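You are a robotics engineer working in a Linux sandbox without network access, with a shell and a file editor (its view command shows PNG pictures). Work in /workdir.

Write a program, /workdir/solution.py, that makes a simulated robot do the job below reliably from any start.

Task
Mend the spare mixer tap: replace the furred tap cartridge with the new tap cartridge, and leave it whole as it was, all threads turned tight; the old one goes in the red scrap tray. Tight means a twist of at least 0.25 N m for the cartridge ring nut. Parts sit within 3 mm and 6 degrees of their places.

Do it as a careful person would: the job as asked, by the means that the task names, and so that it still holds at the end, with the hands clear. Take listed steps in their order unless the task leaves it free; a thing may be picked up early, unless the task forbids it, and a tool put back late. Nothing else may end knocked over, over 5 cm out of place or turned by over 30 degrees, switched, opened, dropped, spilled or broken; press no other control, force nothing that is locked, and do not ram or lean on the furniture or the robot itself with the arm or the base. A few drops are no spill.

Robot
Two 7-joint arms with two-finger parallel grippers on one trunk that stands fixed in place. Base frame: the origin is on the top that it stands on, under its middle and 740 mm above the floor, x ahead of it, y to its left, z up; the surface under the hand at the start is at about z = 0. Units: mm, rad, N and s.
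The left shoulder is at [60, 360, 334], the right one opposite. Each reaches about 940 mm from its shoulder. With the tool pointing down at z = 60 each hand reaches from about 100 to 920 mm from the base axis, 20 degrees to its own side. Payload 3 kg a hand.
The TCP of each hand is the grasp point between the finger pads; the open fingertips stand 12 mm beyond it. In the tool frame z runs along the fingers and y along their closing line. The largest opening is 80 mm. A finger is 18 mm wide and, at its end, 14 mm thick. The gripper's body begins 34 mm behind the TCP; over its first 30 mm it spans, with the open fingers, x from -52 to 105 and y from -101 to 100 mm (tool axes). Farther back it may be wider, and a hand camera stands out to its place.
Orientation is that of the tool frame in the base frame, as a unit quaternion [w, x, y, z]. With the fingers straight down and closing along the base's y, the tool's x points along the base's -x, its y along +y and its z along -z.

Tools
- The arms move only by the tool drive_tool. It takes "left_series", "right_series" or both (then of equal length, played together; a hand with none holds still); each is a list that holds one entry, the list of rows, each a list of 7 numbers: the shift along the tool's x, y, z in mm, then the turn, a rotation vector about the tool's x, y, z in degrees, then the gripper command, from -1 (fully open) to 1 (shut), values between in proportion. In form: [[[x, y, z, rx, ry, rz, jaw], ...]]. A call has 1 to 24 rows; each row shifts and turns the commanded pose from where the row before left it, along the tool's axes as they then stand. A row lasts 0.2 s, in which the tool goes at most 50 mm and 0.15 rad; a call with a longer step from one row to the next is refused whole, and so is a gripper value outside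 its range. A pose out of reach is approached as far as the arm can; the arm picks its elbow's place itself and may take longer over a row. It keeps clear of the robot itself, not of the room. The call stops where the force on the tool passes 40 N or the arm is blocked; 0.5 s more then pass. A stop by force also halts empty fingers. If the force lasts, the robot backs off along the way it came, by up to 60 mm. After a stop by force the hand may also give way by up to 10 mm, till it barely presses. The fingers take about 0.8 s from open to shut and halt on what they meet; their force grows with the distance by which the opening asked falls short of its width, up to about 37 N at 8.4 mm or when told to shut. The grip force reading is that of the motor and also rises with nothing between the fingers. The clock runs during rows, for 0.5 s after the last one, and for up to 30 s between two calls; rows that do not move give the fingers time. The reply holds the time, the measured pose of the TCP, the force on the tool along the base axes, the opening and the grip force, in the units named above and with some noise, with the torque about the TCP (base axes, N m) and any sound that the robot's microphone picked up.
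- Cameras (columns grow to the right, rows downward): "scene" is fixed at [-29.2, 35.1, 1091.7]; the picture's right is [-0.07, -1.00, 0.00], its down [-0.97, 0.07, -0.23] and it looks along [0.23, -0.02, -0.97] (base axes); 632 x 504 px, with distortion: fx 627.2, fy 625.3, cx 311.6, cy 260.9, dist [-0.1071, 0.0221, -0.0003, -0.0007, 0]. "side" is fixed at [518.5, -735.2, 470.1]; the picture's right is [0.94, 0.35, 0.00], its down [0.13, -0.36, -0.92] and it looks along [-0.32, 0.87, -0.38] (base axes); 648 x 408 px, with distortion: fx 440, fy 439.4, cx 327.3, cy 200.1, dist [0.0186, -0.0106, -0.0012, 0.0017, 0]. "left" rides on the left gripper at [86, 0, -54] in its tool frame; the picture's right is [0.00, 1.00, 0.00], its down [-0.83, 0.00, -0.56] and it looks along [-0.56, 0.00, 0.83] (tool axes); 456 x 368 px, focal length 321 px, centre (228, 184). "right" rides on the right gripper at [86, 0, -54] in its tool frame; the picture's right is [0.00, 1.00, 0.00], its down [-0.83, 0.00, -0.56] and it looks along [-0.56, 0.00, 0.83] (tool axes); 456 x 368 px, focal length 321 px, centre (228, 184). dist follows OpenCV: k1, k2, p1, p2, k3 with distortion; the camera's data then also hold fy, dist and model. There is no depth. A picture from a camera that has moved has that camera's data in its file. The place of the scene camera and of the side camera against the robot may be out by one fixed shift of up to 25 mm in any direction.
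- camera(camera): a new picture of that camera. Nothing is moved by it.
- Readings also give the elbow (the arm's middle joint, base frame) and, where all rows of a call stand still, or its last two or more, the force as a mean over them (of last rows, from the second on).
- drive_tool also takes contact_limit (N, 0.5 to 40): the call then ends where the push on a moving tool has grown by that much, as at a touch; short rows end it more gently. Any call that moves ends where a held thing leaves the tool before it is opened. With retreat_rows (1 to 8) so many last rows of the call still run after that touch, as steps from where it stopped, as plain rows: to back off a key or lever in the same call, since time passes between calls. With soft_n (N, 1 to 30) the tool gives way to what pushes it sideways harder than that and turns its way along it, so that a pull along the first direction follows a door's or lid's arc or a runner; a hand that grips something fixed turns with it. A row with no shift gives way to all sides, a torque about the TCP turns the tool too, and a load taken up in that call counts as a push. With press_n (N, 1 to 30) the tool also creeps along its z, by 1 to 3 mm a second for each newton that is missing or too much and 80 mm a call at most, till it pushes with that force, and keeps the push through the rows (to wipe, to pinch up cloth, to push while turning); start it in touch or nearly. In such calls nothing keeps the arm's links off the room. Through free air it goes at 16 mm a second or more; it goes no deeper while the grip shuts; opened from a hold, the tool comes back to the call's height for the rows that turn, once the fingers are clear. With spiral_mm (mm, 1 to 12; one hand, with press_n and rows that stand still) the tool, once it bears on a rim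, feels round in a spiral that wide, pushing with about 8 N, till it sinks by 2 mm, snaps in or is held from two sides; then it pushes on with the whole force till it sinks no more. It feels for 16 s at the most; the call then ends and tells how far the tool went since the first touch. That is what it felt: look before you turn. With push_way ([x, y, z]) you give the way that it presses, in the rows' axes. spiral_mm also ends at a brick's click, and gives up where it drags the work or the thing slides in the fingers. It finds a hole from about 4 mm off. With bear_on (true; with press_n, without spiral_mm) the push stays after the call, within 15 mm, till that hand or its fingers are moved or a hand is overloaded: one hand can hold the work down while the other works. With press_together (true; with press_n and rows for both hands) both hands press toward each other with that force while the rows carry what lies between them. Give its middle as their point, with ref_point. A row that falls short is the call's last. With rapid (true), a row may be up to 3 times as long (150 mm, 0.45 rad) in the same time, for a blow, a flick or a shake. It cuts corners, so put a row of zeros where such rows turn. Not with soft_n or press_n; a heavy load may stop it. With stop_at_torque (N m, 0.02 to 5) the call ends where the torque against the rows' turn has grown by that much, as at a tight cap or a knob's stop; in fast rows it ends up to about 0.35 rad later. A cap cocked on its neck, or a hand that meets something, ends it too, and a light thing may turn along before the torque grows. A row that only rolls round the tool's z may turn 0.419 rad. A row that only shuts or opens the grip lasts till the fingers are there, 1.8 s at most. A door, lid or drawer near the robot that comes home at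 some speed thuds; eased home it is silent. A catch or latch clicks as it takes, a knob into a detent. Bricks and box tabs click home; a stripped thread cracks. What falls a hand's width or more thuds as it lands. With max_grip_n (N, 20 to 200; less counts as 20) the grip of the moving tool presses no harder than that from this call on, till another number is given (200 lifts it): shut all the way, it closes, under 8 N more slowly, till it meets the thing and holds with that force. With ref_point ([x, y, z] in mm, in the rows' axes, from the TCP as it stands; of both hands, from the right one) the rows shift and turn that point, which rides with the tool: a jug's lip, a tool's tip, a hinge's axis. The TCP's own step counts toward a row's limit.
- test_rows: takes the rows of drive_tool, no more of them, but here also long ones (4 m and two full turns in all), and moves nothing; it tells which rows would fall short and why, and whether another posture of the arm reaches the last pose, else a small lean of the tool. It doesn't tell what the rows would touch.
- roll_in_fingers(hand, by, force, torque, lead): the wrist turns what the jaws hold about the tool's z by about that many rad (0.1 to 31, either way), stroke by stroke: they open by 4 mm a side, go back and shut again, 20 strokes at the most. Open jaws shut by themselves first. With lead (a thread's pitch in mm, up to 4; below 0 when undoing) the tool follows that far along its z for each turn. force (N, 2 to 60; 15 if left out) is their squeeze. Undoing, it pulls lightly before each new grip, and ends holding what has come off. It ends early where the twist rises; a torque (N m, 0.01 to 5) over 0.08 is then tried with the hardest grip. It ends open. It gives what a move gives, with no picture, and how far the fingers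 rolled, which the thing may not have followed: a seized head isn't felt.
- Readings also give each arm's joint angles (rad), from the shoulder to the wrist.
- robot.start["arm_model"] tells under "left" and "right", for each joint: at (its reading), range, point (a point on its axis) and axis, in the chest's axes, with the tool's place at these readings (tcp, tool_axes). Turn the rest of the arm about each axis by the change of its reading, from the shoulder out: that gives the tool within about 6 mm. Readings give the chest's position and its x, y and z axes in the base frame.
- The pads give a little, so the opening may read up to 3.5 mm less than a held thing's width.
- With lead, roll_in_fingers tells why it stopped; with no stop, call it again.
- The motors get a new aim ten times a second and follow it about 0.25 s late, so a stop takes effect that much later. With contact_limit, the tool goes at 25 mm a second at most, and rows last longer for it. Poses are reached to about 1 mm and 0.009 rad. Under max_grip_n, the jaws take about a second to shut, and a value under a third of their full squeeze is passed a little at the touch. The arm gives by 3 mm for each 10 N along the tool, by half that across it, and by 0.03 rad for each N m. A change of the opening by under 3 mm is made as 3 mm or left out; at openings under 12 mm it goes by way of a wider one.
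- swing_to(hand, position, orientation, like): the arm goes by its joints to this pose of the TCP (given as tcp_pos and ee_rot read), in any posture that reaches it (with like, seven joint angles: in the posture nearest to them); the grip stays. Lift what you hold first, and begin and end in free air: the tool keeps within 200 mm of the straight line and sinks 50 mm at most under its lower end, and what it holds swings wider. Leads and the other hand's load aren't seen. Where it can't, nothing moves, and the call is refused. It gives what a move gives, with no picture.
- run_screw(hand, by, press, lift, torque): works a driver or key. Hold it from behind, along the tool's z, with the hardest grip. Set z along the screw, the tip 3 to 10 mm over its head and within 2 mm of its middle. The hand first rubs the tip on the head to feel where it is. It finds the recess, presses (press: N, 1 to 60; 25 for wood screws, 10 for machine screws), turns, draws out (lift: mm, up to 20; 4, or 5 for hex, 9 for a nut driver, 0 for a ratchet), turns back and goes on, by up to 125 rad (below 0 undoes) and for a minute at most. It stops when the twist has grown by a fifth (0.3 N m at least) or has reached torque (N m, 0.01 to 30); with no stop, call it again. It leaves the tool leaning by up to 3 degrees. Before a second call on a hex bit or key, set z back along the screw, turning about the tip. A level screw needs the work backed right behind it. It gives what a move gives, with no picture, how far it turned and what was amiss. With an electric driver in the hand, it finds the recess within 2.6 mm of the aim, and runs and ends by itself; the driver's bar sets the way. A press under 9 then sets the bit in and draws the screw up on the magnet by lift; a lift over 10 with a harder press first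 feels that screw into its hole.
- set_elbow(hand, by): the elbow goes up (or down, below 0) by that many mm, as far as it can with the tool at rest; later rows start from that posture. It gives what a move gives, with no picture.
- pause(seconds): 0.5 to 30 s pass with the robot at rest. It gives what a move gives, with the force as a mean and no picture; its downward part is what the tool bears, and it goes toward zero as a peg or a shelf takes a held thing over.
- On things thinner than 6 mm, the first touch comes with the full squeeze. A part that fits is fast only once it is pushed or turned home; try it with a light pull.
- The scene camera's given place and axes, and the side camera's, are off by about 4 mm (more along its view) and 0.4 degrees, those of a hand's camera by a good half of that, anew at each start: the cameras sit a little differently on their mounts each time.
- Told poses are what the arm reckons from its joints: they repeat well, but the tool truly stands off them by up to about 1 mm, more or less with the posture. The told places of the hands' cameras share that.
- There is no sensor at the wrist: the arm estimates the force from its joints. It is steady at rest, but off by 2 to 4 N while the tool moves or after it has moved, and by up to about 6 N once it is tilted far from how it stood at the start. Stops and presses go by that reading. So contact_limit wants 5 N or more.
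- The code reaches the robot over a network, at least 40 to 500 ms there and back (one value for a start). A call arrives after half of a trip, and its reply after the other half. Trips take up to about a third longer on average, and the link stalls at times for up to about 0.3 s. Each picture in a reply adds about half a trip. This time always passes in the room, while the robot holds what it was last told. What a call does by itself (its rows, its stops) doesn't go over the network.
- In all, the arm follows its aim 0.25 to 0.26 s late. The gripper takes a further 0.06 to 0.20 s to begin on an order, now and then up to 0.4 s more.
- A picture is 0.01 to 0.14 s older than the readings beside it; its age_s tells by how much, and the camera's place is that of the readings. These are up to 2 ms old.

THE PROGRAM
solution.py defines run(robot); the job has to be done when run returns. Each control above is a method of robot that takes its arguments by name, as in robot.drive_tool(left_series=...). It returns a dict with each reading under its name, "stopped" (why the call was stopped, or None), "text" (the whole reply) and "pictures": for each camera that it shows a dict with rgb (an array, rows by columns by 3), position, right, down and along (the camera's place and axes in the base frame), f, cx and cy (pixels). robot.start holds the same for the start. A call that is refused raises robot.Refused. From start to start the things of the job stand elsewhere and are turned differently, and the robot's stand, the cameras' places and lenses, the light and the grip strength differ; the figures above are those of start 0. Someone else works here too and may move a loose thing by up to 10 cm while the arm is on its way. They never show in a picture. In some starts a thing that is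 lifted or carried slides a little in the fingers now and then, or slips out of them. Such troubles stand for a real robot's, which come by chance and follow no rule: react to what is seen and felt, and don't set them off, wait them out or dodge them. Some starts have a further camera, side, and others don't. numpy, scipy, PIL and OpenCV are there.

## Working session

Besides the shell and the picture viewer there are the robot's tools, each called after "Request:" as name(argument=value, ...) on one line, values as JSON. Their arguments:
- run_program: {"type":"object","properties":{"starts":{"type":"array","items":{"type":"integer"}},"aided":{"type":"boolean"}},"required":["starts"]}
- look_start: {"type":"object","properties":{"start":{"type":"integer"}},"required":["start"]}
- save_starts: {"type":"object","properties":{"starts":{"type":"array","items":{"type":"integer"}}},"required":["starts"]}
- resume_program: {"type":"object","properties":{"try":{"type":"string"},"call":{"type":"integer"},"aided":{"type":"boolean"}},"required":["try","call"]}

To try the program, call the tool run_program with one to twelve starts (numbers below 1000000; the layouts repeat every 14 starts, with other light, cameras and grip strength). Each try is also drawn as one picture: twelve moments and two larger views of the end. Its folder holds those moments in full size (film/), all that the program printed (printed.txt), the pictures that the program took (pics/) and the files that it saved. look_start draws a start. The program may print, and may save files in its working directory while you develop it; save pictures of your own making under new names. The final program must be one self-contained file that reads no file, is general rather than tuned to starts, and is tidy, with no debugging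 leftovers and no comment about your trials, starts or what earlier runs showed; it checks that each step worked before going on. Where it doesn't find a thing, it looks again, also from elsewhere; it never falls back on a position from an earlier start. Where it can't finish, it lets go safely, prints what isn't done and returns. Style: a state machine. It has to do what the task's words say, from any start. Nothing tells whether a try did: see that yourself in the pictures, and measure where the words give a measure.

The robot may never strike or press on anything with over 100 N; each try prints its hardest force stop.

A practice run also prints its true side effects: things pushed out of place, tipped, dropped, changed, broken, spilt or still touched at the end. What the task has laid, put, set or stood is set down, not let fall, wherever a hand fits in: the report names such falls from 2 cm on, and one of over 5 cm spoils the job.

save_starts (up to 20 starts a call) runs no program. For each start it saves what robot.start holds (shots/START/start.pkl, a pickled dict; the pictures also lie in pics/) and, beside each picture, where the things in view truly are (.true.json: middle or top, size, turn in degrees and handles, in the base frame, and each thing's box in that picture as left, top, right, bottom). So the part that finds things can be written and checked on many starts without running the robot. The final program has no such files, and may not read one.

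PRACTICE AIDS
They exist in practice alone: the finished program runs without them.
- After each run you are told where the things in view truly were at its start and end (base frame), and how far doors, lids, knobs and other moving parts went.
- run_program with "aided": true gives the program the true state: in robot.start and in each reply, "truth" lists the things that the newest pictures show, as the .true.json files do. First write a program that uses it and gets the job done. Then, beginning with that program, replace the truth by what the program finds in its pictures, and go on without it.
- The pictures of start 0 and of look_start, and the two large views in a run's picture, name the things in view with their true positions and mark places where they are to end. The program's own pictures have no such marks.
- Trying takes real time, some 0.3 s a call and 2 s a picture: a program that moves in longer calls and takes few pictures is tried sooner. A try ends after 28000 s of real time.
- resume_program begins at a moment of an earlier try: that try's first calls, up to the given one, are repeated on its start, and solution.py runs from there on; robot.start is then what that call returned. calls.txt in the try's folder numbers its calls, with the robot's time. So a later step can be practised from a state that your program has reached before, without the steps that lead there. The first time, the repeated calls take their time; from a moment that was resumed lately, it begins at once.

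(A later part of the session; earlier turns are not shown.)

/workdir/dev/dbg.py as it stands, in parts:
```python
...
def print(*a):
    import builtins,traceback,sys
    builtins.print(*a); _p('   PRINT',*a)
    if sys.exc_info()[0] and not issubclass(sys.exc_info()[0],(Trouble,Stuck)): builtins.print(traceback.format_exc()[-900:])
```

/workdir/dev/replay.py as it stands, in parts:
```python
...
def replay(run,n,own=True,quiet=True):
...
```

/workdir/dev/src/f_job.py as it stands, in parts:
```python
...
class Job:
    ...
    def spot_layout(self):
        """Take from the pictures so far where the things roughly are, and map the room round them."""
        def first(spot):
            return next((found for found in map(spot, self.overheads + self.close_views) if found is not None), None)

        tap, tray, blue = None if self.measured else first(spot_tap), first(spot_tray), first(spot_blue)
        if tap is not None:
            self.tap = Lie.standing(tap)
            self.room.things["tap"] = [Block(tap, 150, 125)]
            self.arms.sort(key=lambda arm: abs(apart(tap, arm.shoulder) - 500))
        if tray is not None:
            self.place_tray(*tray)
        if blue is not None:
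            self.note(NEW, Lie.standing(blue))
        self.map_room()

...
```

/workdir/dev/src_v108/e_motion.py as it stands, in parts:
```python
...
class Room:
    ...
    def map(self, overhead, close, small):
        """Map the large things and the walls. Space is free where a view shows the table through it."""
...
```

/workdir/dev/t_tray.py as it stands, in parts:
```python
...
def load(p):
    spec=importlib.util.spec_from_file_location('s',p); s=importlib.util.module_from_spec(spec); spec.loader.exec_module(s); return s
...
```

```bash
cd /workdir; ls runs | tail -40; ls -la --time-style=full-iso runs/108_start365 runs/124_start407; cat dev/log.py; cat dev/dbg.py; cat dev/build.sh; cat dev/t407b.py; cat dev/replay.py
```

```text
108_start360
108_start361
108_start362
108_start363
108_start364
108_start365
108_start366
108_start367
108_start368
108_start369
108_start370
108_start371
109_start365
110_start365
111_start365
112_start365
113_start365
114_start365
115_start361
116_start363
117_start364
118_start366
119_start365
120_start365
121_start365
122_start365
123_start365
124_start365
124_start375
124_start379
124_start389
124_start393
124_start403
124_start407
124_start417
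124_start421
124_start431
124_start435
124_start445
125_start365
runs/108_start365:
total 1568
drwxr-xr-x   4 agent agent    4096 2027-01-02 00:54:49.449199756 +0000 .
drwxr-xr-x 376 agent agent   12288 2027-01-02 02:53:28.373500021 +0000 ..
-rw-r--r--   1 agent agent   10321 1970-01-01 00:00:00.000000000 +0000 calls.txt
drwxr-xr-x   2 agent agent    4096 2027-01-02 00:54:49.245199748 +0000 film
-rw-r--r--   1 agent agent 1458401 1970-01-01 00:00:00.000000000 +0000 film.png
drwxr-xr-x   2 agent agent    4096 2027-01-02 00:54:31.106246810 +0000 pics
-rw-r--r--   1 agent agent     185 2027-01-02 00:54:31.157198985 +0000 printed.txt
-rw-r--r--   1 agent agent  102373 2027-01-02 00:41:46.652900881 +0000 solution.py

runs/124_start407:
total 30568
drwxr-xr-x   4 agent agent     4096 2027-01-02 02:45:05.333478803 +0000 .
drwxr-xr-x 376 agent agent    12288 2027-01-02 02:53:28.373500021 +0000 ..
-rw-r--r--   1 agent agent     7956 1970-01-01 00:00:00.000000000 +0000 calls.txt
-rw-r--r--   1 agent agent    30765 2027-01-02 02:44:49.359701920 +0000 dbg.txt
drwxr-xr-x   2 agent agent     4096 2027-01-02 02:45:05.297478802 +0000 film
-rw-r--r--   1 agent agent  1349851 1970-01-01 00:00:00.000000000 +0000 film.png
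-rw-r--r--   1 agent agent 13231078 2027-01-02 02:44:22.777477008 +0000 log.pkl
drwxr-xr-x   2 agent agent     4096 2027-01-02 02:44:22.760217325 +0000 pics
-rw-r--r--   1 agent agent      326 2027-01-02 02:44:32.403448342 +0000 printed.txt
-rw-r--r--   1 agent agent 16522351 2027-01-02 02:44:49.355840208 +0000 replay.pkl
-rw-r--r--   1 agent agent   107510 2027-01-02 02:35:25.740668749 +0000 solution.py


# ---- dev only
import pickle, time as _time
np.set_printoptions(precision=1, suppress=True, linewidth=220)
OFFLINE=False
class Spy:
    """Wraps the robot: prints each call, saves pictures with truth."""
    def __init__(s, robot, verbose=True):
        s.r=robot; s.start=robot.start; s.last=robot.start; s.Refused=robot.Refused; s.n=0; s.tag=''; s.log=[]; s.verbose=verbose
        s.truth={t['name']:t for t in robot.start.get('truth') or []}
        if not OFFLINE: pickle.dump(dict(robot.start),open('replay.pkl','wb'))
    def __getattr__(s,name):
        def call(**kw):
            try: r=getattr(s.r,name)(**kw)
            except s.Refused as e:
                _p('   REFUSED',name,e); raise
            s.n+=1
            q=dict(r); q['pictures']={c:dict(p,rgb=cv2.imencode('.png',p['rgb'])[1]) for c,p in (r.get('pictures') or {}).items()}
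            if not OFFLINE:
                with open('replay.pkl','ab') as o: pickle.dump((name,kw,q),o)
            if name=='camera':
                c=kw['camera']; p=dict(r['pictures'][c]); p['rgb']=cv2.imencode('.png',p['rgb'][...,::-1])[1]
                for t in r.get('truth') or []: s.truth[t['name']]=t
                import sys; f=sys._getframe(1); st=[]
                while f and len(st)<4: st.append(f.f_code.co_name); f=f.f_back
                rec=dict(n=s.n,cam=c,tag=s.tag,stack=st,pic=p,truth=r.get('truth'),rd={k:v for k,v in s.last.items() if k not in('pictures','truth','arm_model')})
                if not OFFLINE:
                    with open('log.pkl','ab') as o: pickle.dump(rec,o)
                if True: _p(f'  {s.n} pic {c} {st[1:3]}',' | '.join(f"{t['name'][:6]} {[int(v) for v in t['centre']]} {t['yaw']:.0f} {t['tilt']}" for t in r.get('truth') or [] if any(k in t['name'] for k in('cartridge','lever'))))
            elif name=='test_rows':
                bad=[v for k,v in r.items() if 'fall short' in k and v]
                if bad: _p(f'  {s.n} test short',str(bad)[:150])
            else:
                s.last=r; h=kw.get('hand') or ('left' if 'left_series' in kw else 'right')
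                ex=[l for l in r['text'].split('\n') if not l.startswith(('chest','left_','right_','t:','right joints','left joints','stopped'))]
                R=Rotation.from_quat(np.roll(r[h+'_ee_rot'],-1)).as_matrix(); yaw=bearing(R[:,1])-90; pit=np.degrees(np.arctan2(R[:,2]@level(yaw),-R[2,2]))
                _p(f"  {s.n} {name[:5]} {h[0]} t{r['t']:.0f} {np.array(r[h+'_tcp_pos'])} {wrap(yaw):.1f} {pit:.1f} F{np.array(r.get(h+'_mean force',r[h+'_wrist_force']))} Mz{r[h+'_ft_torque'][2]} o{r[h+'_opening']} g{r[h+'_gripper_force']:.0f} q3 {r[h+'_joint angles'][2]:.1f}",(r['stopped'] or '')[:60],str(ex)[:120] if ex else '')
            return r
        return call

# ---- dev only
VERBOSE=False
NAMES={LEVER:'mixer lever',NUT:'cartridge ring nut',OLD:'furred tap cartridge',NEW:'new tap cartridge'}
def _p(*a): open('dbg.txt','a').write(' '.join(str(x) for x in a)+'\n')
_fit=fit
def _wrap(name,cls=Job):
    f=getattr(cls,name)
    def g(s,*a,**k):
        n=s.robot.n; r=f(s,*a,**k)
        ex=''
        if name=='see_held': ex=f'{s.hold.lie.foot} up {s.hold.upright_pitch:.1f}'
        if name=='see_tap': ex=f'{r.foot-s.tap.foot}'
        if name in('see_again','confirm'): l=r if name=='confirm' else s.lies.get(a[0]); ex=f'{a[0].name} {l.foot} h{l.heading:.0f} t{l.tilt:.0f}' if l else ''
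        if name=='guesses': ex=str([(f.foot.round().tolist(),round(f.tilt)) for f in r])
        if name=='see_on_tap': ex=f'{r.foot} {r.heading:.1f}' if r else 'none'
        _p('   ',s.robot.n,name,r if isinstance(r,(bool,np.bool_)) else '',ex,f'share {LAST[0].share:.2f}' if cls is Job else ''); return r
    setattr(cls,name,g)
LAST=[Fit(None,0,0)]
def fit(*a,**k):
    LAST[0]=_fit(*a,**k); return LAST[0]
for _n in 'see_held see_on_tap see_again confirm guesses check_seat shows_in_tray'.split(): _wrap(_n)
for _n in 'roll make_room'.split(): _wrap(_n,Arm)
_yw=Job.yaw_window
def _y(s,*a): r=_yw(s,*a); _p('    window',a,np.array(r)); return r
Job.yaw_window=_y
def _state(name):
    f=getattr(Job,name)
    def g(s):
        if name!='decide':
            _p(s.robot.n,f"t{s.robot.last['t']:.0f}",name.upper(),s.part.name if s.part else '',s.arm.side if s.arm else '')
            try: open(f'job{s.robot.n}.pkl','wb').write(pickle.dumps(dict(state=name,screwed=s.screwed,scrapped=s.scrapped,fitted=[p.name for p in s.fitted]))) if False else None
            except Exception: pass
        return f(s)
    setattr(Job,name,g)
for _s in State:
    if _s is not State.DONE: _state(_s.name.lower())
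def run(robot):
    Job(Spy(robot,VERBOSE)).run()
    import resource; _p('PEAK MB',resource.getrusage(0).ru_maxrss//1024,resource.getrlimit(resource.RLIMIT_AS))
_rl=Job.rate_lever_turns
def _r(s): r=_rl(s); _p('    lever turns',r); return r
Job.rate_lever_turns=_r
_bo=best_of
def best_of(f): LAST[0]=_bo(f); return LAST[0]
def print(*a):
    import builtins,traceback,sys
    builtins.print(*a); _p('   PRINT',*a)
    if sys.exc_info()[0] and not issubclass(sys.exc_info()[0],(Trouble,Stuck)): builtins.print(traceback.format_exc()[-900:])
#!/bin/bash
# build.sh [extra dev files...]
cd /workdir; cat dev/src/[a-y]_*.py > solution.py; for f in "$@"; do cat $f >> solution.py; done; python3 -m py_compile solution.py && wc -l solution.py
import sys,types; sys.path.insert(0,'dev')
from replay import *
np.set_printoptions(precision=1,suppress=True,linewidth=200)
src=open('dev/src/f_job.py').read()
import re,textwrap
body=textwrap.dedent(src[src.index('    def free_spots'):src.index('    def tray_poses')])
for n in map(int,sys.argv[1:]):
    job,G=replay('124_start407',n)
    exec(body,G); arm=job.arm
    for pitch in (job.hold.best_pitch()[0],arm.pose[4]):
        poses,costs=G['free_spots'](job,pitch)
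        print('---',n,'pitch',pitch,'up',job.hold.upright_pitch,'finite',np.isfinite(costs).sum())
        for i in np.argsort(costs)[:5]:
            lie=job.hold.lie.out_of(G['Lie'].of_tool(poses[i]))
            g,w,c=job.grasps(job.part,lie); load,arm.load=arm.load,G['NO_LOAD']; t=c+arm.cost(g,88,[job.part.name,'tray'],69.); arm.load=load
            print(poses[i],'%.0f'%costs[i],'axis %.0f'%G['bearing'](lie.axes[:,2]),'next grasp',g[t.argmin()],'%.0f'%c[t.argmin()])
"""replay a run's recorded replies through its own (or the present) program, up to call n; returns the Job"""
import pickle,glob,cv2,numpy as np,os,sys
class End(BaseException): pass
def replay(run,n,own=True,quiet=True):
    d=glob.glob(f'/workdir/runs/{run}*')[0]; G={'__name__':'sol'}
    exec(open(d+'/solution.py' if own else '/workdir/solution.py').read(),G); G['OFFLINE']=True
    G['_p']=(lambda *a:None) if quiet else print
    f=open(d+'/replay.pkl','rb')
    class R:
        start=pickle.load(f); k=0
        class Refused(Exception): pass
        def __getattr__(s,name):
            def call(**kw):
                if s.k>=n:
                    if s.free: return {}
                    raise End
                nm,k0,r=pickle.load(f); s.k+=1
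                assert nm==name,(s.k,nm,name)
                for p in r['pictures'].values(): p['rgb']=cv2.imdecode(p['rgb'],1)
                return r
            return call
    r=R(); r.free=False; jobs=[]; init=G['Job'].__init__
    def ini(s,robot): jobs.append(s); init(s,robot)
    G['Job'].__init__=ini
    try: G['run'](r)
    except End: pass
    r.free=True
    return jobs[0],G
```

```bash
cd /workdir; grep -il "force" runs/*/printed.txt | head -50; grep -h -i "force" runs/*/printed.txt | sort | uniq -c | sort -rn | head -40; cat runs/108_start365/printed.txt; sed -n 225,360p runs/108_start365/calls.txt | cut -c1-200
```

```text
runs/002_start0/printed.txt
runs/003_start0/printed.txt
runs/004_start0/printed.txt
runs/005_start0/printed.txt
runs/007_start0/printed.txt
runs/027_start29/printed.txt
runs/027_start34/printed.txt
runs/027_start39/printed.txt
runs/031_start33/printed.txt
runs/033_start29/printed.txt
runs/039_start48/printed.txt
runs/042_start42/printed.txt
runs/049_start58/printed.txt
runs/051_start58/printed.txt
runs/055_start81/printed.txt
runs/058_start109/printed.txt
runs/061_start123/printed.txt
runs/062_start123/printed.txt
runs/063_start123/printed.txt
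runs/064_start123/printed.txt
runs/067_start109/printed.txt
runs/083_start309/printed.txt
runs/094_start319/printed.txt
runs/096_start109/printed.txt
runs/101_start344/printed.txt
runs/102_start344/printed.txt
runs/103_start344/printed.txt
runs/109_start365/printed.txt
runs/110_start365/printed.txt
runs/112_start365/printed.txt
runs/113_start365/printed.txt
runs/114_start365/printed.txt
runs/119_start365/printed.txt
runs/120_start365/printed.txt
runs/121_start365/printed.txt
runs/122_start365/printed.txt
runs/123_start365/printed.txt
runs/125_start365/printed.txt
      6 right_gripper_force: 0.1
      4 right_gripper_force: 0.0
      3 left_gripper_force: 22.2
      2 stopped in row 13 (left hand): the force on the tool changed by as much as was asked; the commanded pose now lies on the row's line, as far along as the tool got
      2 right_wrist_force: [1.2, 0.1, 0.7]
      2 right_mean force: [1.18, 0.03, 0.68]
      2 park: the right arm was stopped: stopped in row 2 (right hand): the force on the tool passed its limit at 40 N (the readings are from after the stop); the commanded pose is now the measured one
      2 left_wrist_force: [0.5, 1.1, 0.2]
      2 left_wrist_force: [0.2, 1.2, 0.0]
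      2 left_mean force: [0.17, 1.21, 0.12]
      2 left_gripper_force: 29.5
      2 left_gripper_force: 0.2
      1 unscrew: the left arm was stopped: stopped in row 3 (left hand): the force on the tool passed its limit at 46 N (the readings are from after the stop); the commanded pose is now the measured one
      1 unscrew: the left arm was stopped: stopped in row 3 (left hand): the force on the tool passed its limit at 43 N (the readings are from after the stop); the commanded pose is now the measured one
      1 unscrew: the left arm was stopped: stopped in row 1 (left hand): the force on the tool passed its limit at 40 N (the readings are from after the stop); the commanded pose is now the measured one
      1 tighten: the left arm was stopped: stopped in row 1 (left hand): the force on the tool passed its limit at 67 N (the readings are from after the stop); the commanded pose is now the measured one
      1 tighten: the left arm was stopped: stopped in row 1 (left hand): the force on the tool passed its limit at 50 N (the readings are from after the stop); the commanded pose is now the measured one
      1 tighten: the left arm was stopped: stopped in row 1 (left hand): the force on the tool passed its limit at 40 N (the readings are from after the stop); the commanded pose is now the measured one
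      1 survey: the right arm was stopped: stopped in row 8 (right hand): the force on the tool passed its limit at 42 N (the readings are from after the stop); the commanded pose is now the measured one
      1 stopped in row 1 (left hand): the force on the tool passed its limit at 40 N (the readings are from after the stop); the commanded pose is now the measured one
      1 right_wrist_force: [1.7, -1.2, 0.3]
      1 right_wrist_force: [1.3, 0.0, 0.6]
      1 right_wrist_force: [1.2, 0.0, 0.6]
      1 right_wrist_force: [1.2, -1.0, 0.3]
      1 right_wrist_force: [0.9, -0.2, -0.2]
      1 right_wrist_force: [0.8, -0.6, 0.0]
      1 right_wrist_force: [0.4, -0.2, 0.2]
      1 right_wrist_force: [-1.7, -0.2, 0.2]
      1 right_mean force: [1.19, 0.01, 0.69]
      1 right_mean force: [1.17, -1.07, 0.24]
      1 right_mean force: [-1.01, -0.01, 0.4]
      1 rescue: the right arm was stopped: stopped in row 3 (right hand): the force on the tool passed its limit at 56 N (the readings are from after the stop); the commanded pose is now the measured one
      1 open 427.4 [353.1, 339.8, 97.6] F [0.6, -1.0, -1.1] [-3.17, -0.43, 0.71] M [0.15, -0.07, 0.08] o 53.3 g 0.1 [-0.496, -0.173, 0.709, 3.033, 0.461, 0.267, -2.145] stopped in row 1 (left hand): the force on the tool passed its limit at 50 N (the readings are from after the stop); the commanded pose is now the measured one
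      1 new_in: the right arm was stopped: stopped in row 13 (right hand): the force on the tool passed its limit at 44 N (the readings are from after the stop); the commanded pose is now the measured one
      1 move           t363.0 p[270.8 227.7  93.1] e[ 9.01  1.14 -0.78] r[-0.31  0.13 -0.62] F[1.9, 1.1, 1.0] M[-0.03, -0.03, -0.17] o38.6 g37.1 stopped in row 1 (right hand): the force on the tool passed its limit at 53 N (the reading ['stops so far: 6, the hardest at 56 N']
      1 move           t355.1 p[244.1 208.1  95.2] e[-0.22  0.11 -0.09] r[-0.99  0.38  0.5 ] F[1.0, -2.3, 1.3] M[-0.04, 0.09, 0.09] o0.0 g0.0 stopped in row 1 (right hand): the force on the tool passed its limit at 53 N (the reading ['stops so far: 4, the hardest at 56 N']
      1 move           t350.8 p[243.1 206.3  95.9] e[-0.31  0.17  0.21] r[-0.35  0.08  0.41] F[-1.1, -4.9, 3.3] M[0.26, 0.12, -0.05] o0.0 g0.1 stopped in row 2 (right hand): the force on the tool passed its limit at 56 N (the reading ['stops so far: 3, the hardest at 56 N']
      1 move           t347.6 p[238.3 195.7  96.3] e[0. 0. 0.] r[0. 0. 0.] F[1.7, -1.7, 1.0] M[-0.01, 0.16, -0.1] o79.7 g0.0 stopped in row 4 (right hand): the force on the tool passed its limit at 53 N (the reading ['stops so far: 2, the hardest at 53 N']
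      1 move           t293.5 p[230.8 205.5  61.3] e[-29.2 -34.5   0. ] r[-0.16  0.32  0.08] F[1.3, 0.4, 1.4] M[-0.03, 0.07, 0.02] o0.0 g29.2 stopped in row 8 (right hand): the force on the tool passed its limit at 40 N (the reading ['stops so far: 1, the hardest at 40 N']
      1 left_wrist_force: [0.3, -0.2, -1.1]
mount: the part has slipped
Looking for the new cartridge.
Looking for the new cartridge.
Looking for the ring nut.
The tap has its new cartridge, and the old one is in the scrap tray.
225 318.6 s drive_tool
226 318.6 s test_rows
227 320.8 s drive_tool
228 320.9 s camera
229 325.4 s drive_tool
230 326.4 s drive_tool
231 330.5 s drive_tool
232 332.7 s drive_tool
233 332.8 s test_rows
234 334.0 s drive_tool
235 337.3 s drive_tool
236 338.5 s drive_tool
237 340.0 s drive_tool
238 341.0 s drive_tool
239 342.3 s drive_tool
240 343.5 s drive_tool
241 343.6 s test_rows
242 346.3 s drive_tool
243 346.4 s camera
244 350.4 s drive_tool
245 350.5 s test_rows
246 353.4 s drive_tool
247 353.5 s camera
248 359.1 s drive_tool
249 359.2 s test_rows
250 361.3 s drive_tool
251 362.3 s set_elbow
252 362.4 s camera
253 365.8 s drive_tool
254 365.9 s camera
255 368.1 s drive_tool
256 369.0 s drive_tool
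257 371.6 s drive_tool
258 373.7 s drive_tool
259 373.8 s camera
260 376.6 s test_rows
261 380.3 s drive_tool
262 382.3 s set_elbow
263 382.4 s camera
264 386.2 s drive_tool
265 387.4 s drive_tool
266 389.2 s drive_tool
267 390.1 s drive_tool
268 391.5 s drive_tool
269 391.5 s camera
270 394.9 s drive_tool
271 395.0 s test_rows
272 396.8 s drive_tool
273 398.3 s set_elbow
274 398.4 s camera
275 401.8 s drive_tool
276 401.9 s camera
277 404.0 s drive_tool
278 406.6 s drive_tool
279 408.4 s drive_tool
280 408.4 s camera
281 409.0 s test_rows
282 410.3 s drive_tool
283 412.5 s drive_tool
284 413.8 s set_elbow
285 413.9 s camera
286 415.5 s drive_tool
287 416.5 s drive_tool
288 417.4 s drive_tool
289 420.9 s drive_tool
290 422.6 s drive_tool
291 424.2 s drive_tool
292 425.7 s drive_tool
293 427.1 s drive_tool
294 428.2 s drive_tool
295 429.8 s drive_tool
296 430.8 s drive_tool
297 431.9 s drive_tool
298 432.0 s camera
299 434.8 s drive_tool
300 435.7 s set_elbow
301 435.8 s test_rows
302 437.5 s drive_tool
303 438.6 s set_elbow
304 439.5 s drive_tool
305 439.6 s camera
306 443.2 s drive_tool
307 443.3 s camera
308 444.7 s drive_tool
309 445.7 s drive_tool
310 445.8 s test_rows
311 447.3 s drive_tool
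312 447.3 s camera
313 450.5 s drive_tool
314 450.6 s test_rows
315 452.4 s drive_tool
316 453.3 s set_elbow
317 453.4 s camera
318 459.3 s drive_tool
319 459.4 s test_rows
320 460.7 s drive_tool
321 461.7 s drive_tool
322 461.7 s camera
323 465.4 s drive_tool
324 465.5 s camera
325 467.6 s drive_tool
326 468.6 s drive_tool
327 470.8 s drive_tool
328 472.5 s drive_tool
329 472.6 s camera
330 472.9 s test_rows
331 474.4 s drive_tool
332 477.0 s drive_tool
333 477.8 s set_elbow
334 478.8 s drive_tool
335 479.7 s drive_tool
336 479.8 s camera
337 481.2 s drive_tool
338 482.2 s drive_tool
339 486.2 s drive_tool
340 487.8 s drive_tool
341 488.9 s drive_tool
342 490.1 s drive_tool
343 492.0 s drive_tool
344 493.0 s drive_tool
345 494.1 s drive_tool
346 494.2 s camera
347 495.6 s drive_tool
348 496.7 s set_elbow
349 496.7 s test_rows
350 497.5 s drive_tool
351 498.3 s set_elbow
352 501.9 s drive_tool
353 502.9 s drive_tool
354 505.3 s drive_tool
355 508.0 s drive_tool
356 508.8 s drive_tool
357 509.9 s drive_tool
358 511.1 s drive_tool
359 512.8 s drive_tool
360 515.2 s drive_tool
```

```bash
cd /workdir; cat dev/probe.py; for r in 109 110 111 112 113 114 119 120 121 122 123 125; do echo "== $r: $(wc -l < runs/${r}_start365/calls.txt) $(tail -1 runs/${r}_start365/calls.txt)"; grep -E "^t:|stops so far|left_tcp_pos" runs/${r}_start365/printed.txt | head -4; done
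```

```text
# ---- dev only
def run(robot):
    room=Room(); L,R=Arm(robot,'left',room),Arm(robot,'right',room); room.to_wall+=500; room.to_clutter+=500
    print(L.pose.round(),R.pose.round()); R.opening=80.
    place=np.array([69,242,20.]); first=True
    for yaw in range(45,181,15):
        out=[]
        for pitch in(0,10,20,30,40):
            p=np.r_[place,yaw,pitch]
            r=robot.test_rows(**R.series([backed_off(p,90),p])); bad=r.get('right hand would fall short')
            if bad and yaw in (90,120) and pitch in(20,30): print('   ',yaw,pitch,str(bad)[:260])
            out.append(f"{'X' if bad else 'ok'} {R.clearance(p):.0f}/{R.clearance(p,['arms']):.0f}")
        print(yaw,out)
== 109: 401 401 583.0 s drive_tool
t: 583.0
left_tcp_pos: [353.2, 339.9, 97.6]
stops so far: 1, the hardest at 137 N
== 110: 351 351 498.3 s set_elbow
t: 498.3
left_tcp_pos: [353.0, 339.7, 167.2]
stops so far: 1, the hardest at 137 N
== 111: 233 233 332.8 s test_rows
== 112: 288 288 417.7 s drive_tool
t: 417.7
left_tcp_pos: [354.3, 339.5, 149.0]
== 113: 289 289 421.2 s drive_tool
t: 421.2
left_tcp_pos: [354.0, 339.6, 108.3]
== 114: 290 290 422.8 s drive_tool
t: 422.8
left_tcp_pos: [354.1, 339.7, 104.8]
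== 119: 289 289 421.2 s drive_tool
t: 421.2
left_tcp_pos: [354.0, 339.6, 108.3]
== 120: 350 350 496.2 s drive_tool
t: 496.2
left_tcp_pos: [353.0, 341.0, 173.2]
stops so far: 1, the hardest at 40 N
== 121: 339 339 485.0 s drive_tool
t: 485.0
left_tcp_pos: [354.8, 341.2, 107.1]
stops so far: 1, the hardest at 40 N
== 122: 327 327 470.3 s drive_tool
t: 470.3
left_tcp_pos: [562.6, 467.5, 12.0]
stops so far: 1, the hardest at 40 N
== 123: 446 446 664.7 s drive_tool
== 125: 339 339 485.0 s drive_tool
t: 485.0
left_tcp_pos: [354.8, 341.2, 107.1]
stops so far: 1, the hardest at 40 N
```

```bash
cd /workdir; cp solution.py dev/cur_clean.py; cat runs/125_start365/solution.py | tail -15; cat > solution.py <<'E'
def run(robot):
    print(robot.start["text"])
E
```

```text
def run(robot):
    print("\n".join(l for l in robot.start["text"].split("\n") if not l.startswith(("right", "chest"))))
```

Request:
resume_program(try="109_start365", call=338)

```text
start 365: the program ran to its end; ended at 482 s after 0 calls; force stops 1, the hardest at 40 N; side effects: mixer nut is still touched; picture: runs/126_start365/film.png
truly, at the start (base frame, mm): new tap cartridge middle [250.0, 476.0, 34.0], turned -90.0 degrees; cartridge ring nut middle [354.0, 339.0, 96.0], turned 135.0 degrees; mixer lever middle [377.0, 363.0, 129.0], turned 135.0 degrees; scrap dish top [162.0, 190.0, 4.0], turned 37.0 degrees; leaflet middle [380.0, 26.0, 133.0], turned -134.0 degrees
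truly, at the end (base frame, mm): new tap cartridge middle [375.0, 551.0, 17.0], turned -86.0 degrees; cartridge ring nut middle [355.0, 341.0, 147.0], turned -54.0 degrees; mixer lever middle [520.0, 530.0, 16.0], turned 110.0 degrees; furred tap cartridge middle [167.0, 210.0, 38.0], turned 39.0 degrees; scrap dish top [162.0, 190.0, 4.0], turned 37.0 degrees; red scrap tray middle [162.0, 190.0, 13.0], turned 37.0 degrees; leaflet middle [380.0, 26.0, 133.0], turned -134.0 degrees
truly, parts that move: hobby tool box lid turns from 0 (shut) to 105 (open) degrees: -0 at the start, -0 to -0 on the way, -0 at the end
t: 481.8
left_tcp_pos: [354.1, 341.1, 146.7]
left_ee_rot: [0.002, -0.008, 1.0, -0.001]
left_wrist_force: [-0.3, 1.3, -0.8]
left_ft_torque: [-0.23, 0.14, 0.19]
left_opening: 48.8
left_gripper_force: 29.5
left_joint angles: [-0.363, -0.428, 0.578, 3.035, 0.478, 0.517, -0.234]
left_elbow: [12.1, 293.8, 649.8]
right_tcp_pos: [381.9, -90.0, 429.8]
right_ee_rot: [-0.002, -0.344, 0.939, -0.002]
right_wrist_force: [0.8, -0.5, 0.0]
right_ft_torque: [-0.15, 0.12, 0.09]
right_opening: 79.9
right_gripper_force: 0.1
right_joint angles: [0.675, -0.438, 0.019, 2.265, 0.007, 1.318, -0.01]
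right_elbow: [13.0, -395.8, 655.0]
left joints allow a turn about the tool's z of: [3.316, -2.793]
chest position: [0.1, 0.1, 334.0]
chest axes: [[1.0, 0.0, 0.0], [0.0, 1.0, 0.0], [0.0, 0.0, 1.0]]
stops so far: 1, the hardest at 40 N
```

Request:
resume_program(try="108_start365", call=338, aided=true)

```text
start 365: the program ran to its end; ended at 482 s after 0 calls; force stops 0; side effects: mixer nut is still touched; picture: runs/127_start365/film.png
truly, at the start (base frame, mm): new tap cartridge middle [250.0, 476.0, 34.0], turned -90.0 degrees; cartridge ring nut middle [354.0, 339.0, 96.0], turned 135.0 degrees; mixer lever middle [377.0, 363.0, 129.0], turned 135.0 degrees; scrap dish top [162.0, 190.0, 4.0], turned 37.0 degrees; leaflet middle [380.0, 26.0, 133.0], turned -134.0 degrees
truly, at the end (base frame, mm): new tap cartridge middle [375.0, 551.0, 17.0], turned -86.0 degrees; cartridge ring nut middle [355.0, 341.0, 147.0], turned -54.0 degrees; mixer lever middle [520.0, 530.0, 16.0], turned 110.0 degrees; furred tap cartridge middle [167.0, 210.0, 38.0], turned 39.0 degrees; scrap dish top [162.0, 190.0, 4.0], turned 37.0 degrees; red scrap tray middle [162.0, 190.0, 13.0], turned 37.0 degrees; leaflet middle [380.0, 26.0, 133.0], turned -134.0 degrees
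t: 481.8
left_tcp_pos: [354.1, 341.1, 146.7]
left_ee_rot: [0.002, -0.008, 1.0, -0.001]
left_wrist_force: [-0.3, 1.3, -0.8]
left_ft_torque: [-0.23, 0.14, 0.19]
left_opening: 48.8
left_gripper_force: 29.5
left_joint angles: [-0.363, -0.428, 0.578, 3.035, 0.478, 0.517, -0.234]
left_elbow: [12.1, 293.8, 649.8]
right_tcp_pos: [381.9, -90.0, 429.8]
right_ee_rot: [-0.002, -0.344, 0.939, -0.002]
right_wrist_force: [0.8, -0.5, 0.0]
right_ft_torque: [-0.15, 0.12, 0.09]
right_opening: 79.9
right_gripper_force: 0.1
right_joint angles: [0.675, -0.438, 0.019, 2.265, 0.007, 1.318, -0.01]
right_elbow: [13.0, -395.8, 655.0]
left joints allow a turn about the tool's z of: [3.316, -2.793]
chest position: [0.1, 0.1, 334.0]
chest axes: [[1.0, 0.0, 0.0], [0.0, 1.0, 0.0], [0.0, 0.0, 1.0]]
stops so far: 1, the hardest at 40 N
```

```bash
cd /workdir; cp dev/cur_clean.py solution.py; cat dev/exp_nut.py; cat > dev/j1.py <<'E'
import pickle,sys,glob,numpy as np
np.set_printoptions(precision=2,suppress=True,linewidth=200)
d=glob.glob(f'runs/{sys.argv[1]}*')[0]
f=open(d+'/replay.pkl','rb'); st=pickle.load(f)
if len(sys.argv)<3: print(st['arm_model']['left']); sys.exit()
a,b=map(int,sys.argv[2:4]); n=0; t0=0
while True:
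    try: nm,kw,r=pickle.load(f)
    except EOFError: break
    n+=1
    if 't' in r and nm not in('camera','test_rows'):
        h=kw.get('hand') or ('left' if 'left_series' in kw else 'right')
        if a<=n<=b: print(n,nm[:5],len(kw.get(h+'_series',[[]])[0]),'dt%.1f'%(r['t']-t0),np.array(r[h+'_tcp_pos']),np.array(r[h+'_joint angles']),np.array(r[h+'_wrist_force']),r[h+'_opening'],r[h+'_elbow'][2],(r['stopped'] or '')[:50])
    t0=r.get('t',t0)
E
python3 dev/j1.py 124_start365; grep -n "MOUNT\|TIGHTEN\|UNSCREW" runs/124_start365/dbg.txt
```

```text
def run(robot):
    r=Spy(robot,False); arm=Arm(r,'left',Room()); arm.opening=75.0
    yaw=arm.pose[3]; axis=np.array([353.5,339.4])
    z=NUT.seat+NUT.grip+THREAD_PITCH*THREAD_TURN/360
    arm.move(pose_at(axis,z,yaw),step=8,rest=2,contact_limit=12); arm.settle(0.8)
    arm.grip=arm.jaws(NUT.width+6,NUT.width+3,NUT.width,NUT.width-3,0,0)
    def off():
        for turn in (10,25):
            arm.move(pose_at(arm.pose,z,yaw+turn),rest=1)
            z0=arm.measured()[2]; arm.move(raised(arm.pose,4.5),rest=3)
            if arm.measured()[2]>z0+3 and arm.force()[2]>-5: break
        arm.move(pose_at(axis,147.5,yaw),step=4,rest=1)
    for d in [(0,0),(1.5,0),(-1.5,0),(0,1.5),(0,-1.5),(2.5,0),(-2.5,0),(0,2.5),(0,-2.5),(1.5,1.5),(-1.5,-1.5),(-1.5,1.5),(1.5,-1.5)]:
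        try:
            off()
            arm.move(pose_at(axis+d,147.5,yaw),rest=2); arm.settle(0.5)
            before=arm.measured()
            arm.lower(pose_at(axis+d,z-1,yaw))
            print(d,before,arm.measured(),arm.force(),(arm.reply['stopped'] or '')[:90])
        except Trouble as t: print(d,'TROUBLE',str(t)[:150])
{'at': [-0.37594, -0.66829, -0.02915, 2.47086, -0.01763, 1.34041, -0.39392], 'range': [[-2.86234, 2.86234], [-1.72788, 1.72788], [-2.86234, 2.86234], [0.10472, 3.03687], [-2.86234, 2.86234], [-0.57596, 3.12414], [-3.64774, 2.07694]], 'point': [[60.0, 360.0, 0.0], [60.0, 360.0, 0.0], [-122.1, 288.1, 248.1], [-62.8, 314.1, 299.2], [299.1, 466.5, 291.2], [299.1, 466.5, 291.2], [380.2, 500.2, 184.1]], 'axis': [[0.0, 0.0, -1.0], [-0.3672, 0.9301, 0.0], [0.5764, 0.2275, -0.7849], [-0.3883, 0.9213, -0.0181], [-0.8984, -0.3742, 0.2298], [-0.3846, 0.9231, -0.0009], [0.001, 0.0014, 1.0]], 'slides': [False, False, False, False, False, False, False], 'tcp': [380.1, 500.0, 84.1], 'tool_axes': [[-1.0, -0.001, 0.001], [-0.001, 1.0, -0.0014], [-0.001, -0.0014, -1.0]]}
57:71 t73 UNSCREW ring nut left
199:199 t283 MOUNT new cartridge left
238:231 t330 MOUNT new cartridge left
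274:261 t371 MOUNT ring nut left
300:283 t401 TIGHTEN ring nut left
404:378 t577 MOUNT lever left
```

```bash
cd /workdir; python3 dev/j1.py 124_start365 231 320
```

```text
233 drive 4 dt1.9 [510.4 520.8 167.7] [-0.93  0.09  0.58  2.46 -0.09  0.62 -0.13] [ 0.1  1.2 -1.3] 22.9 643.1 
234 drive 10 dt2.6 [355.  339.1 167.5] [-0.42 -0.54  0.65  3.01  0.53  0.65 -0.55] [-0.4  0.8 -0.5] 22.9 639.1 
235 set_e 0 dt1.1 [355.6 339.6 168.3] [-0.23 -0.49  0.39  3.02  0.31  0.61 -0.4 ] [-0.9  0.6 -0.5] 22.9 649.0 
236 drive 2 dt1.0 [354.2 339.7 166.3] [-0.22 -0.49  0.39  3.03  0.32  0.59 -0.41] [-0.6  0.9 -0.7] 22.9 649.0 
238 drive 3 dt1.6 [353.1 339.  150.2] [-0.39 -0.46  0.62  3.04  0.52  0.54 -0.53] [-0.3  0.7 -1.1] 22.9 647.0 
239 drive 2 dt1.0 [354.  338.9 151.2] [-0.39 -0.46  0.62  3.03  0.52  0.55 -0.53] [-0.7  0.5 -1.1] 22.9 647.0 
240 drive 2 dt0.9 [354.3 339.8 151. ] [-0.4  -0.45  0.62  3.03  0.51  0.56 -0.53] [-0.6  0.3 -1.4] 22.9 647.1 
241 drive 15 dt3.6 [354.7 340.  111.6] [-0.45 -0.25  0.67  3.03  0.47  0.34 -0.5 ] [0.3 0.3 0.6] 22.9 656.1 
242 drive 5 dt1.6 [355.1 339.9 111.5] [-0.45 -0.25  0.67  3.03  0.47  0.34 -0.5 ] [-0.5  0.8 14. ] 22.9 656.0 
243 drive 5 dt1.6 [355.2 339.8 111.5] [-0.45 -0.24  0.67  3.03  0.47  0.34 -0.5 ] [-6.4  0.8 26. ] 22.9 656.0 
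244 drive 4 dt1.3 [355.2 339.8 111.5] [-0.45 -0.25  0.67  3.03  0.47  0.34 -0.5 ] [ 0.6 -0.7  7.3] 22.9 656.0 
245 drive 3 dt1.6 [355.1 339.8 111.4] [-0.45 -0.25  0.67  3.03  0.47  0.34 -0.5 ] [0.5 0.5 0.4] 22.9 656.0 
246 drive 4 dt1.8 [355.1 339.8 111.4] [-0.45 -0.25  0.67  3.03  0.47  0.34 -0.5 ] [0.5 0.8 0.2] 49.2 656.0 
247 drive 2 dt0.9 [353.6 339.5 144.8] [-0.39 -0.43  0.62  3.03  0.5   0.52 -0.52] [-0.3  1.8 -0.8] 49.2 649.9 
248 drive 3 dt1.2 [354.4 339.9 174.5] [-0.37 -0.56  0.57  3.02  0.48  0.67 -0.52] [-1.1  0.8 -0.7] 49.2 639.3 
250 drive 2 dt2.6 [354.5 339.8 174.4] [-0.37 -0.56  0.57  3.02  0.48  0.67 -0.52] [-0.9  0.8 -0.6] 79.9 639.3 
251 set_e 0 dt1.1 [354.4 339.8 174.6] [-0.22 -0.52  0.38  3.03  0.32  0.63 -0.41] [-1.6  0.8  0. ] 79.9 646.2 
253 drive 10 dt2.6 [407.8 538.5 105.9] [-0.81  0.04  0.33  2.76 -0.04  0.34  0.6 ] [0.1 0.4 0.1] 79.9 646.1 
255 drive 11 dt3.7 [407.5 537.6  41.4] [-0.7   0.28  0.16  2.72 -0.3   0.15  0.78] [-0.2  0.9 -0.2] 79.9 615.3 
256 drive 2 dt1.0 [408.6 537.5  41.3] [-0.7   0.28  0.16  2.71 -0.3   0.16  0.78] [-0.4  1.  -0.2] 79.9 615.3 
258 drive 6 dt2.2 [408.4 537.5  13.1] [-0.62  0.38  0.07  2.68 -0.34  0.08  0.84] [-0.7  1.8  0.4] 79.9 597.0 
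259 drive 7 dt2.6 [408.5 537.5  13.1] [-0.62  0.38  0.07  2.68 -0.34  0.08  0.84] [-0.2  1.3  0.2] 48.8 596.1 
260 drive 6 dt1.7 [407.8 537.5  53.4] [-0.77  0.24  0.23  2.72 -0.29  0.2   0.8 ] [-0.8 -0.3 -0.6] 48.8 621.9 
263 drive 5 dt2.1 [408.3 536.9 163. ] [-0.82 -0.15  0.37  2.75  0.11  0.54  0.51] [-0.8 -0.2 -0.3] 48.8 657.9 
264 drive 9 dt2.4 [353.4 340.1 162.6] [-0.28 -0.48  0.46  3.03  0.39  0.59 -0.18] [ 0.7  1.  -1.2] 48.8 648.0 
265 set_e 0 dt0.8 [353.6 340.1 162.8] [-0.28 -0.48  0.46  3.03  0.39  0.59 -0.18] [ 0.6  0.7 -1.3] 48.8 648.0 
267 drive 3 dt1.5 [353.7 339.4 147.6] [-0.36 -0.43  0.58  3.03  0.47  0.53 -0.23] [0.  1.7 0.1] 48.8 649.9 
268 drive 2 dt0.9 [354.6 339.  147.3] [-0.35 -0.43  0.57  3.04  0.47  0.52 -0.24] [0.5 1.2 0.3] 48.8 649.9 
269 drive 2 dt1.0 [354.8 340.8 147.2] [-0.36 -0.43  0.57  3.03  0.47  0.53 -0.23] [0.8 1.1 0.2] 48.8 650.0 
270 drive 17 dt3.2 [354.2 340.4 109.1] [-0.44 -0.23  0.66  3.03  0.46  0.33 -0.22] [-0.7 -0.1  0. ] 48.8 657.2 stopped in row 13 (left hand): the force on the to
271 drive 8 dt2.2 [354.8 340.1 162. ] [-0.39 -0.5   0.6   3.02  0.5   0.61 -0.25] [-0.4  0.3 -0.6] 48.8 644.0 
273 drive 3 dt1.4 [354.8 339.9 146.4] [-0.39 -0.43  0.62  3.03  0.51  0.52 -0.25] [-0.6  0.5 -1.4] 48.8 649.0 
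274 drive 2 dt1.0 [355.1 339.6 147.4] [-0.4  -0.43  0.62  3.03  0.5   0.54 -0.25] [-0.1  0.  -1.9] 48.8 649.2 
275 drive 2 dt0.9 [354.9 339.7 147.2] [-0.39 -0.44  0.62  3.03  0.51  0.52 -0.25] [ 0.2  0.1 -1.7] 48.8 649.0 
276 drive 17 dt3.9 [353.6 339.7 101.9] [-0.51 -0.2   0.73  3.03  0.5   0.28 -0.24] [-1.7  0.  -0.4] 48.8 655.9 stopped in row 16 (left hand): the force on the to
277 drive 5 dt1.5 [353.6 339.7 101.9] [-0.51 -0.2   0.73  3.03  0.5   0.28 -0.24] [-4.   0.9  6.6] 48.8 655.9 
278 drive 3 dt1.2 [353.6 339.7 101.9] [-0.51 -0.2   0.73  3.03  0.49  0.28 -0.24] [-2.5  0.8  3.3] 48.8 655.9 
279 drive 3 dt2.0 [353.6 339.7 101.9] [-0.51 -0.2   0.73  3.04  0.49  0.28 -0.24] [-0.8  0.9 -0.5] 48.8 655.9 
280 drive 4 dt1.4 [353.5 339.7 101.9] [-0.51 -0.2   0.73  3.04  0.49  0.28 -0.24] [-0.8  1.2 -0.7] 75.1 655.9 
281 drive 2 dt1.0 [353.1 339.3 135.7] [-0.45 -0.4   0.7   3.03  0.58  0.48 -0.29] [-0.2  0.8 -0.7] 75.1 650.1 
282 drive 3 dt1.1 [353.4 339.9 166. ] [-0.42 -0.55  0.66  3.02  0.56  0.64 -0.29] [-0.8  0.3 -0.5] 75.1 638.0 
284 drive 2 dt1.3 [353.4 340.  165.8] [-0.42 -0.55  0.66  3.02  0.56  0.64 -0.29] [-0.8  0.3 -0.5] 75.1 638.0 
285 set_e 0 dt0.9 [353.4 340.  165.8] [-0.42 -0.55  0.66  3.02  0.56  0.64 -0.29] [-0.9  0.3 -0.6] 75.1 638.0 
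287 drive 1 dt0.8 [353.4 339.9 165.7] [-0.43 -0.54  0.66  3.02  0.55  0.65 -0.29] [-1.   0.5 -0.4] 75.1 639.0 
288 set_e 0 dt1.1 [353.6 340.3 166. ] [-0.27 -0.5   0.45  3.03  0.37  0.6  -0.17] [-0.3  1.  -0.3] 75.1 647.0 
289 drive 11 dt3.6 [353.2 339.6 101.3] [-0.49 -0.2   0.72  3.03  0.46  0.29 -0.22] [-1.   0.6 -0.1] 75.1 655.9 
290 drive 7 dt2.3 [353.2 339.7 101.3] [-0.5  -0.2   0.72  3.03  0.46  0.29 -0.22] [-0.6  0.6 -0.2] 48.8 655.9 
291 drive 11 dt2.8 [353.2 339.8 100.8] [-0.49 -0.19  0.72  3.03  0.46  0.28 -2.32] [-2.2  0.2  3.1] 48.8 656.0 
292 drive 1 dt0.7 [353.2 339.8 100.8] [-0.49 -0.19  0.71  3.03  0.46  0.28 -2.32] [-0.7  0.4 -0.6] 48.8 656.0 
293 drive 3 dt1.2 [353.2 339.8 100.8] [-0.49 -0.19  0.71  3.03  0.46  0.28 -2.31] [-0.9  0.8 -0.5] 48.8 656.0 
294 drive 2 dt1.2 [353.4 339.7 100.8] [-0.49 -0.19  0.71  3.03  0.46  0.28 -2.31] [-0.9  0.7 -0.7] 65.9 656.0 
295 drive 6 dt1.7 [353.4 339.7 101.6] [-0.81 -0.27  1.11  3.    0.77  0.35 -0.42] [-0.5  1.6 -1.4] 65.9 648.1 
296 drive 7 dt2.4 [353.5 339.6 100.5] [-0.81 -0.26  1.11  3.    0.76  0.35 -0.42] [-0.6  1.5 -0.9] 49.6 649.0 
297 drive 11 dt3.1 [353.  339.4 100.1] [-0.47 -0.18  0.69  3.04  0.45  0.28 -2.31] [-2.   0.1  3.6] 49.6 656.1 
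298 drive 1 dt0.8 [353.  339.4 100.1] [-0.48 -0.18  0.69  3.04  0.45  0.28 -2.31] [-0.4  0.  -0.2] 49.6 656.1 
299 drive 3 dt1.9 [353.  339.4 100.1] [-0.47 -0.18  0.69  3.04  0.45  0.28 -2.31] [ 0.5  0.2 -0.6] 49.6 656.1 
300 drive 2 dt1.9 [352.8 339.3 100.9] [-0.47 -0.19  0.69  3.04  0.45  0.28 -2.31] [-0.2  0.2 -0.9] 65.5 656.0 
301 drive 6 dt1.8 [353.5 339.3 100.2] [-0.84 -0.27  1.15  3.    0.78  0.36 -0.43] [-1.4 -0.8  0.4] 65.5 648.0 
302 drive 7 dt2.3 [353.5 339.6 100.1] [-0.83 -0.27  1.14  3.    0.78  0.36 -0.44] [-1.2 -0.2  0.3] 49.2 648.0 
303 drive 11 dt2.7 [353.  339.4  99.6] [-0.47 -0.18  0.68  3.03  0.43  0.28 -2.3 ] [-2.   0.5  3. ] 49.2 656.0 
304 drive 1 dt0.8 [353.  339.4  99.6] [-0.47 -0.18  0.68  3.03  0.43  0.28 -2.29] [-0.7  1.4 -0.5] 49.2 656.0 
305 drive 3 dt1.2 [353.  339.4  99.6] [-0.47 -0.18  0.68  3.03  0.43  0.28 -2.29] [-0.3  0.7 -0.7] 49.6 656.0 
306 drive 2 dt1.1 [353.  339.4  99.6] [-0.47 -0.18  0.68  3.03  0.43  0.28 -2.29] [-0.5  0.7 -0.9] 66.2 656.0 
307 drive 6 dt1.8 [353.1 339.6 100.5] [-0.82 -0.27  1.13  3.    0.79  0.35 -0.44] [0.  1.  0.1] 66.2 647.9 
308 drive 7 dt2.5 [352.9 339.7 100.3] [-0.83 -0.27  1.13  3.    0.78  0.36 -0.44] [-0.1  1.5  0.7] 48.8 647.9 
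309 drive 11 dt2.7 [353.4 340.   99.7] [-0.47 -0.18  0.68  3.03  0.43  0.28 -2.3 ] [-3.8 -1.4  7.4] 48.8 656.0 
310 drive 1 dt0.8 [353.4 340.   99.8] [-0.47 -0.18  0.68  3.03  0.43  0.28 -2.3 ] [-1.  -0.8  0.3] 48.8 656.0 
311 drive 3 dt1.1 [353.4 340.   99.8] [-0.47 -0.18  0.68  3.03  0.43  0.28 -2.3 ] [-1.  -1.   0.1] 48.8 656.0 
312 drive 2 dt1.4 [353.4 340.   99.7] [-0.47 -0.18  0.68  3.03  0.43  0.28 -2.3 ] [-0.8 -1.2 -0.4] 65.9 656.0 
313 drive 6 dt1.7 [353.1 340.1  99.2] [-0.84 -0.26  1.15  3.    0.79  0.35 -0.44] [-0.8  1.3 -0.5] 65.9 648.0 
314 drive 7 dt2.4 [353.1 339.7  99.3] [-0.83 -0.26  1.14  3.    0.78  0.35 -0.45] [-0.6  0.9 -0.5] 49.6 648.0 
315 drive 11 dt2.7 [353.4 339.5  98.6] [-0.48 -0.18  0.68  3.03  0.43  0.28 -2.3 ] [-2.   0.7  3.8] 49.6 655.9 
316 drive 1 dt0.8 [353.4 339.5  98.6] [-0.48 -0.18  0.68  3.03  0.43  0.28 -2.3 ] [-0.6  1.1  0.5] 49.6 655.9 
317 drive 3 dt1.1 [353.4 339.5  98.6] [-0.48 -0.18  0.69  3.03  0.42  0.28 -2.29] [0.  5.3 0.3] 49.6 655.9 
318 drive 2 dt1.6 [353.4 339.5  98.6] [-0.48 -0.18  0.69  3.03  0.42  0.28 -2.29] [-0.8  1.4  0.3] 65.5 655.9 
319 drive 6 dt1.8 [353.3 339.   98.7] [-0.81 -0.25  1.11  3.    0.74  0.34 -0.41] [-0.8  0.5 -0.7] 65.5 649.1 
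320 drive 7 dt2.3 [353.3 339.4  98.6] [-0.81 -0.25  1.11  3.    0.74  0.33 -0.41] [-1.2  0.2  0.5] 49.2 649.1 
```

```bash
cd /workdir; ls shots | head -50 | tr '\n' ' '; python3 - <<'E'
import json,glob,numpy as np
for s in range(28):
    fs=glob.glob(f'shots/{s}/pics/*scene*.true.json')
    if not fs: continue
    d=json.load(open(fs[0])); 
    things=d if isinstance(d,list) else d.get('things',d)
    out={}
    for t in things:
        out[t['name']]=t.get('centre') or t.get('middle') or t.get('top')
    def g(k): 
        v=[v for n,v in out.items() if k in n]; return np.array(v[0][:2]) if v else None
    tap=g('ring nut'); tap=tap if tap is not None else g('lever'); new=g('new tap'); tray=g('scrap')
    D=lambda p:(int(np.hypot(*(p-[60,360]))),int(np.hypot(*(p-[60,-360])))) if p is not None else None
    print(s,'tap',tap,D(tap),'new',new,D(new),'tray',tray,D(tray))
E
```

```text
0 1 10 11 12 126 13 14 15 16 17 18 19 2 20 200 201 202 203 204 205 206 207 208 209 21 210 211 212 213 214 215 216 217 218 219 22 220 221 222 223 224 225 226 227 228 229 23 230 231 0 tap [260. 240.] (233, 632) new [171.  -5.] (381, 371) tray [ 255. -260.] (649, 219)
1 tap [354. 339.] (294, 758) new [250. 476.] (222, 857) tray [162. 190.] (198, 559)
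2 tap [210. 290.] (165, 667) new [336. 303.] (281, 718) tray [ 205. -210.] (588, 208)
3 tap [210. 290.] (165, 667) new [148. 132.] (244, 499) tray [ 205. -210.] (588, 208)
4 tap [210. 290.] (165, 667) new [216. 175.] (241, 557) tray [ 205. -210.] (588, 208)
5 tap [260. 240.] (233, 632) new [127.  31.] (335, 396) tray [ 255. -260.] (649, 219)
6 tap [260. 140.] (297, 538) new [193. -54.] (434, 333) tray [ 255. -360.] (745, 195)
7 tap [260. 140.] (297, 538) new [103.  79.] (284, 441) tray [ 255. -360.] (745, 195)
8 tap [260. 240.] (233, 632) new [138. 120.] (252, 486) tray [ 255. -260.] (649, 219)
9 tap [260. 140.] (297, 538) new [385. 228.] (350, 671) tray [185. -42.] (420, 341)
10 tap [260. 240.] (233, 632) new [190.  71.] (316, 450) tray [ 255. -260.] (649, 219)
11 tap [354. 339.] (294, 758) new [280. 215.] (263, 615) tray [158. 157.] (225, 526)
12 tap [210. 290.] (165, 667) new [206.  60.] (333, 444) tray [ 205. -210.] (588, 208)
13 tap [210. 240.] (192, 618) new [131.  57.] (311, 423) tray [ 205. -260.] (636, 176)
14 tap [260. 240.] (233, 632) new [171.  -5.] (381, 371) tray [ 255. -260.] (649, 219)
15 tap [354. 339.] (294, 758) new [250. 476.] (222, 857) tray [162. 190.] (198, 559)
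16 tap [210. 290.] (165, 667) new [336. 303.] (281, 718) tray [ 205. -210.] (588, 208)
17 tap [210. 290.] (165, 667) new [148. 132.] (244, 499) tray [ 205. -210.] (588, 208)
18 tap [210. 290.] (165, 667) new [216. 175.] (241, 557) tray [ 205. -210.] (588, 208)
19 tap [260. 240.] (233, 632) new [128.  31.] (335, 396) tray [ 255. -260.] (649, 219)
20 tap [260. 140.] (297, 538) new [193. -54.] (434, 333) tray [ 255. -360.] (745, 195)
21 tap [260. 140.] (297, 538) new [103.  79.] (284, 441) tray [ 255. -360.] (745, 195)
22 tap [260. 240.] (233, 632) new [138. 120.] (252, 486) tray [ 255. -260.] (649, 219)
23 tap [260. 140.] (297, 538) new [385. 228.] (350, 671) tray [185. -42.] (420, 341)
24 tap [260. 240.] (233, 632) new [190.  71.] (316, 450) tray [ 255. -260.] (649, 219)
25 tap [354. 339.] (294, 758) new [280. 215.] (263, 615) tray [158. 157.] (225, 526)
26 tap [210. 290.] (165, 667) new [206.  60.] (333, 444) tray [ 205. -210.] (588, 208)
27 tap [210. 240.] (192, 618) new [131.  57.] (311, 423) tray [ 205. -260.] (636, 176)
```

```bash
cd /workdir; sed -i 's/abs(apart(tap, arm.shoulder) - 500))/abs(apart(tap, arm.shoulder) - 570))/' dev/src/f_job.py; grep -n "570" dev/src/f_job.py; dev/build.sh dev/log.py dev/dbg.py
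```

```text
500:            self.arms.sort(key=lambda arm: abs(apart(tap, arm.shoulder) - 570))
2120 solution.py
```

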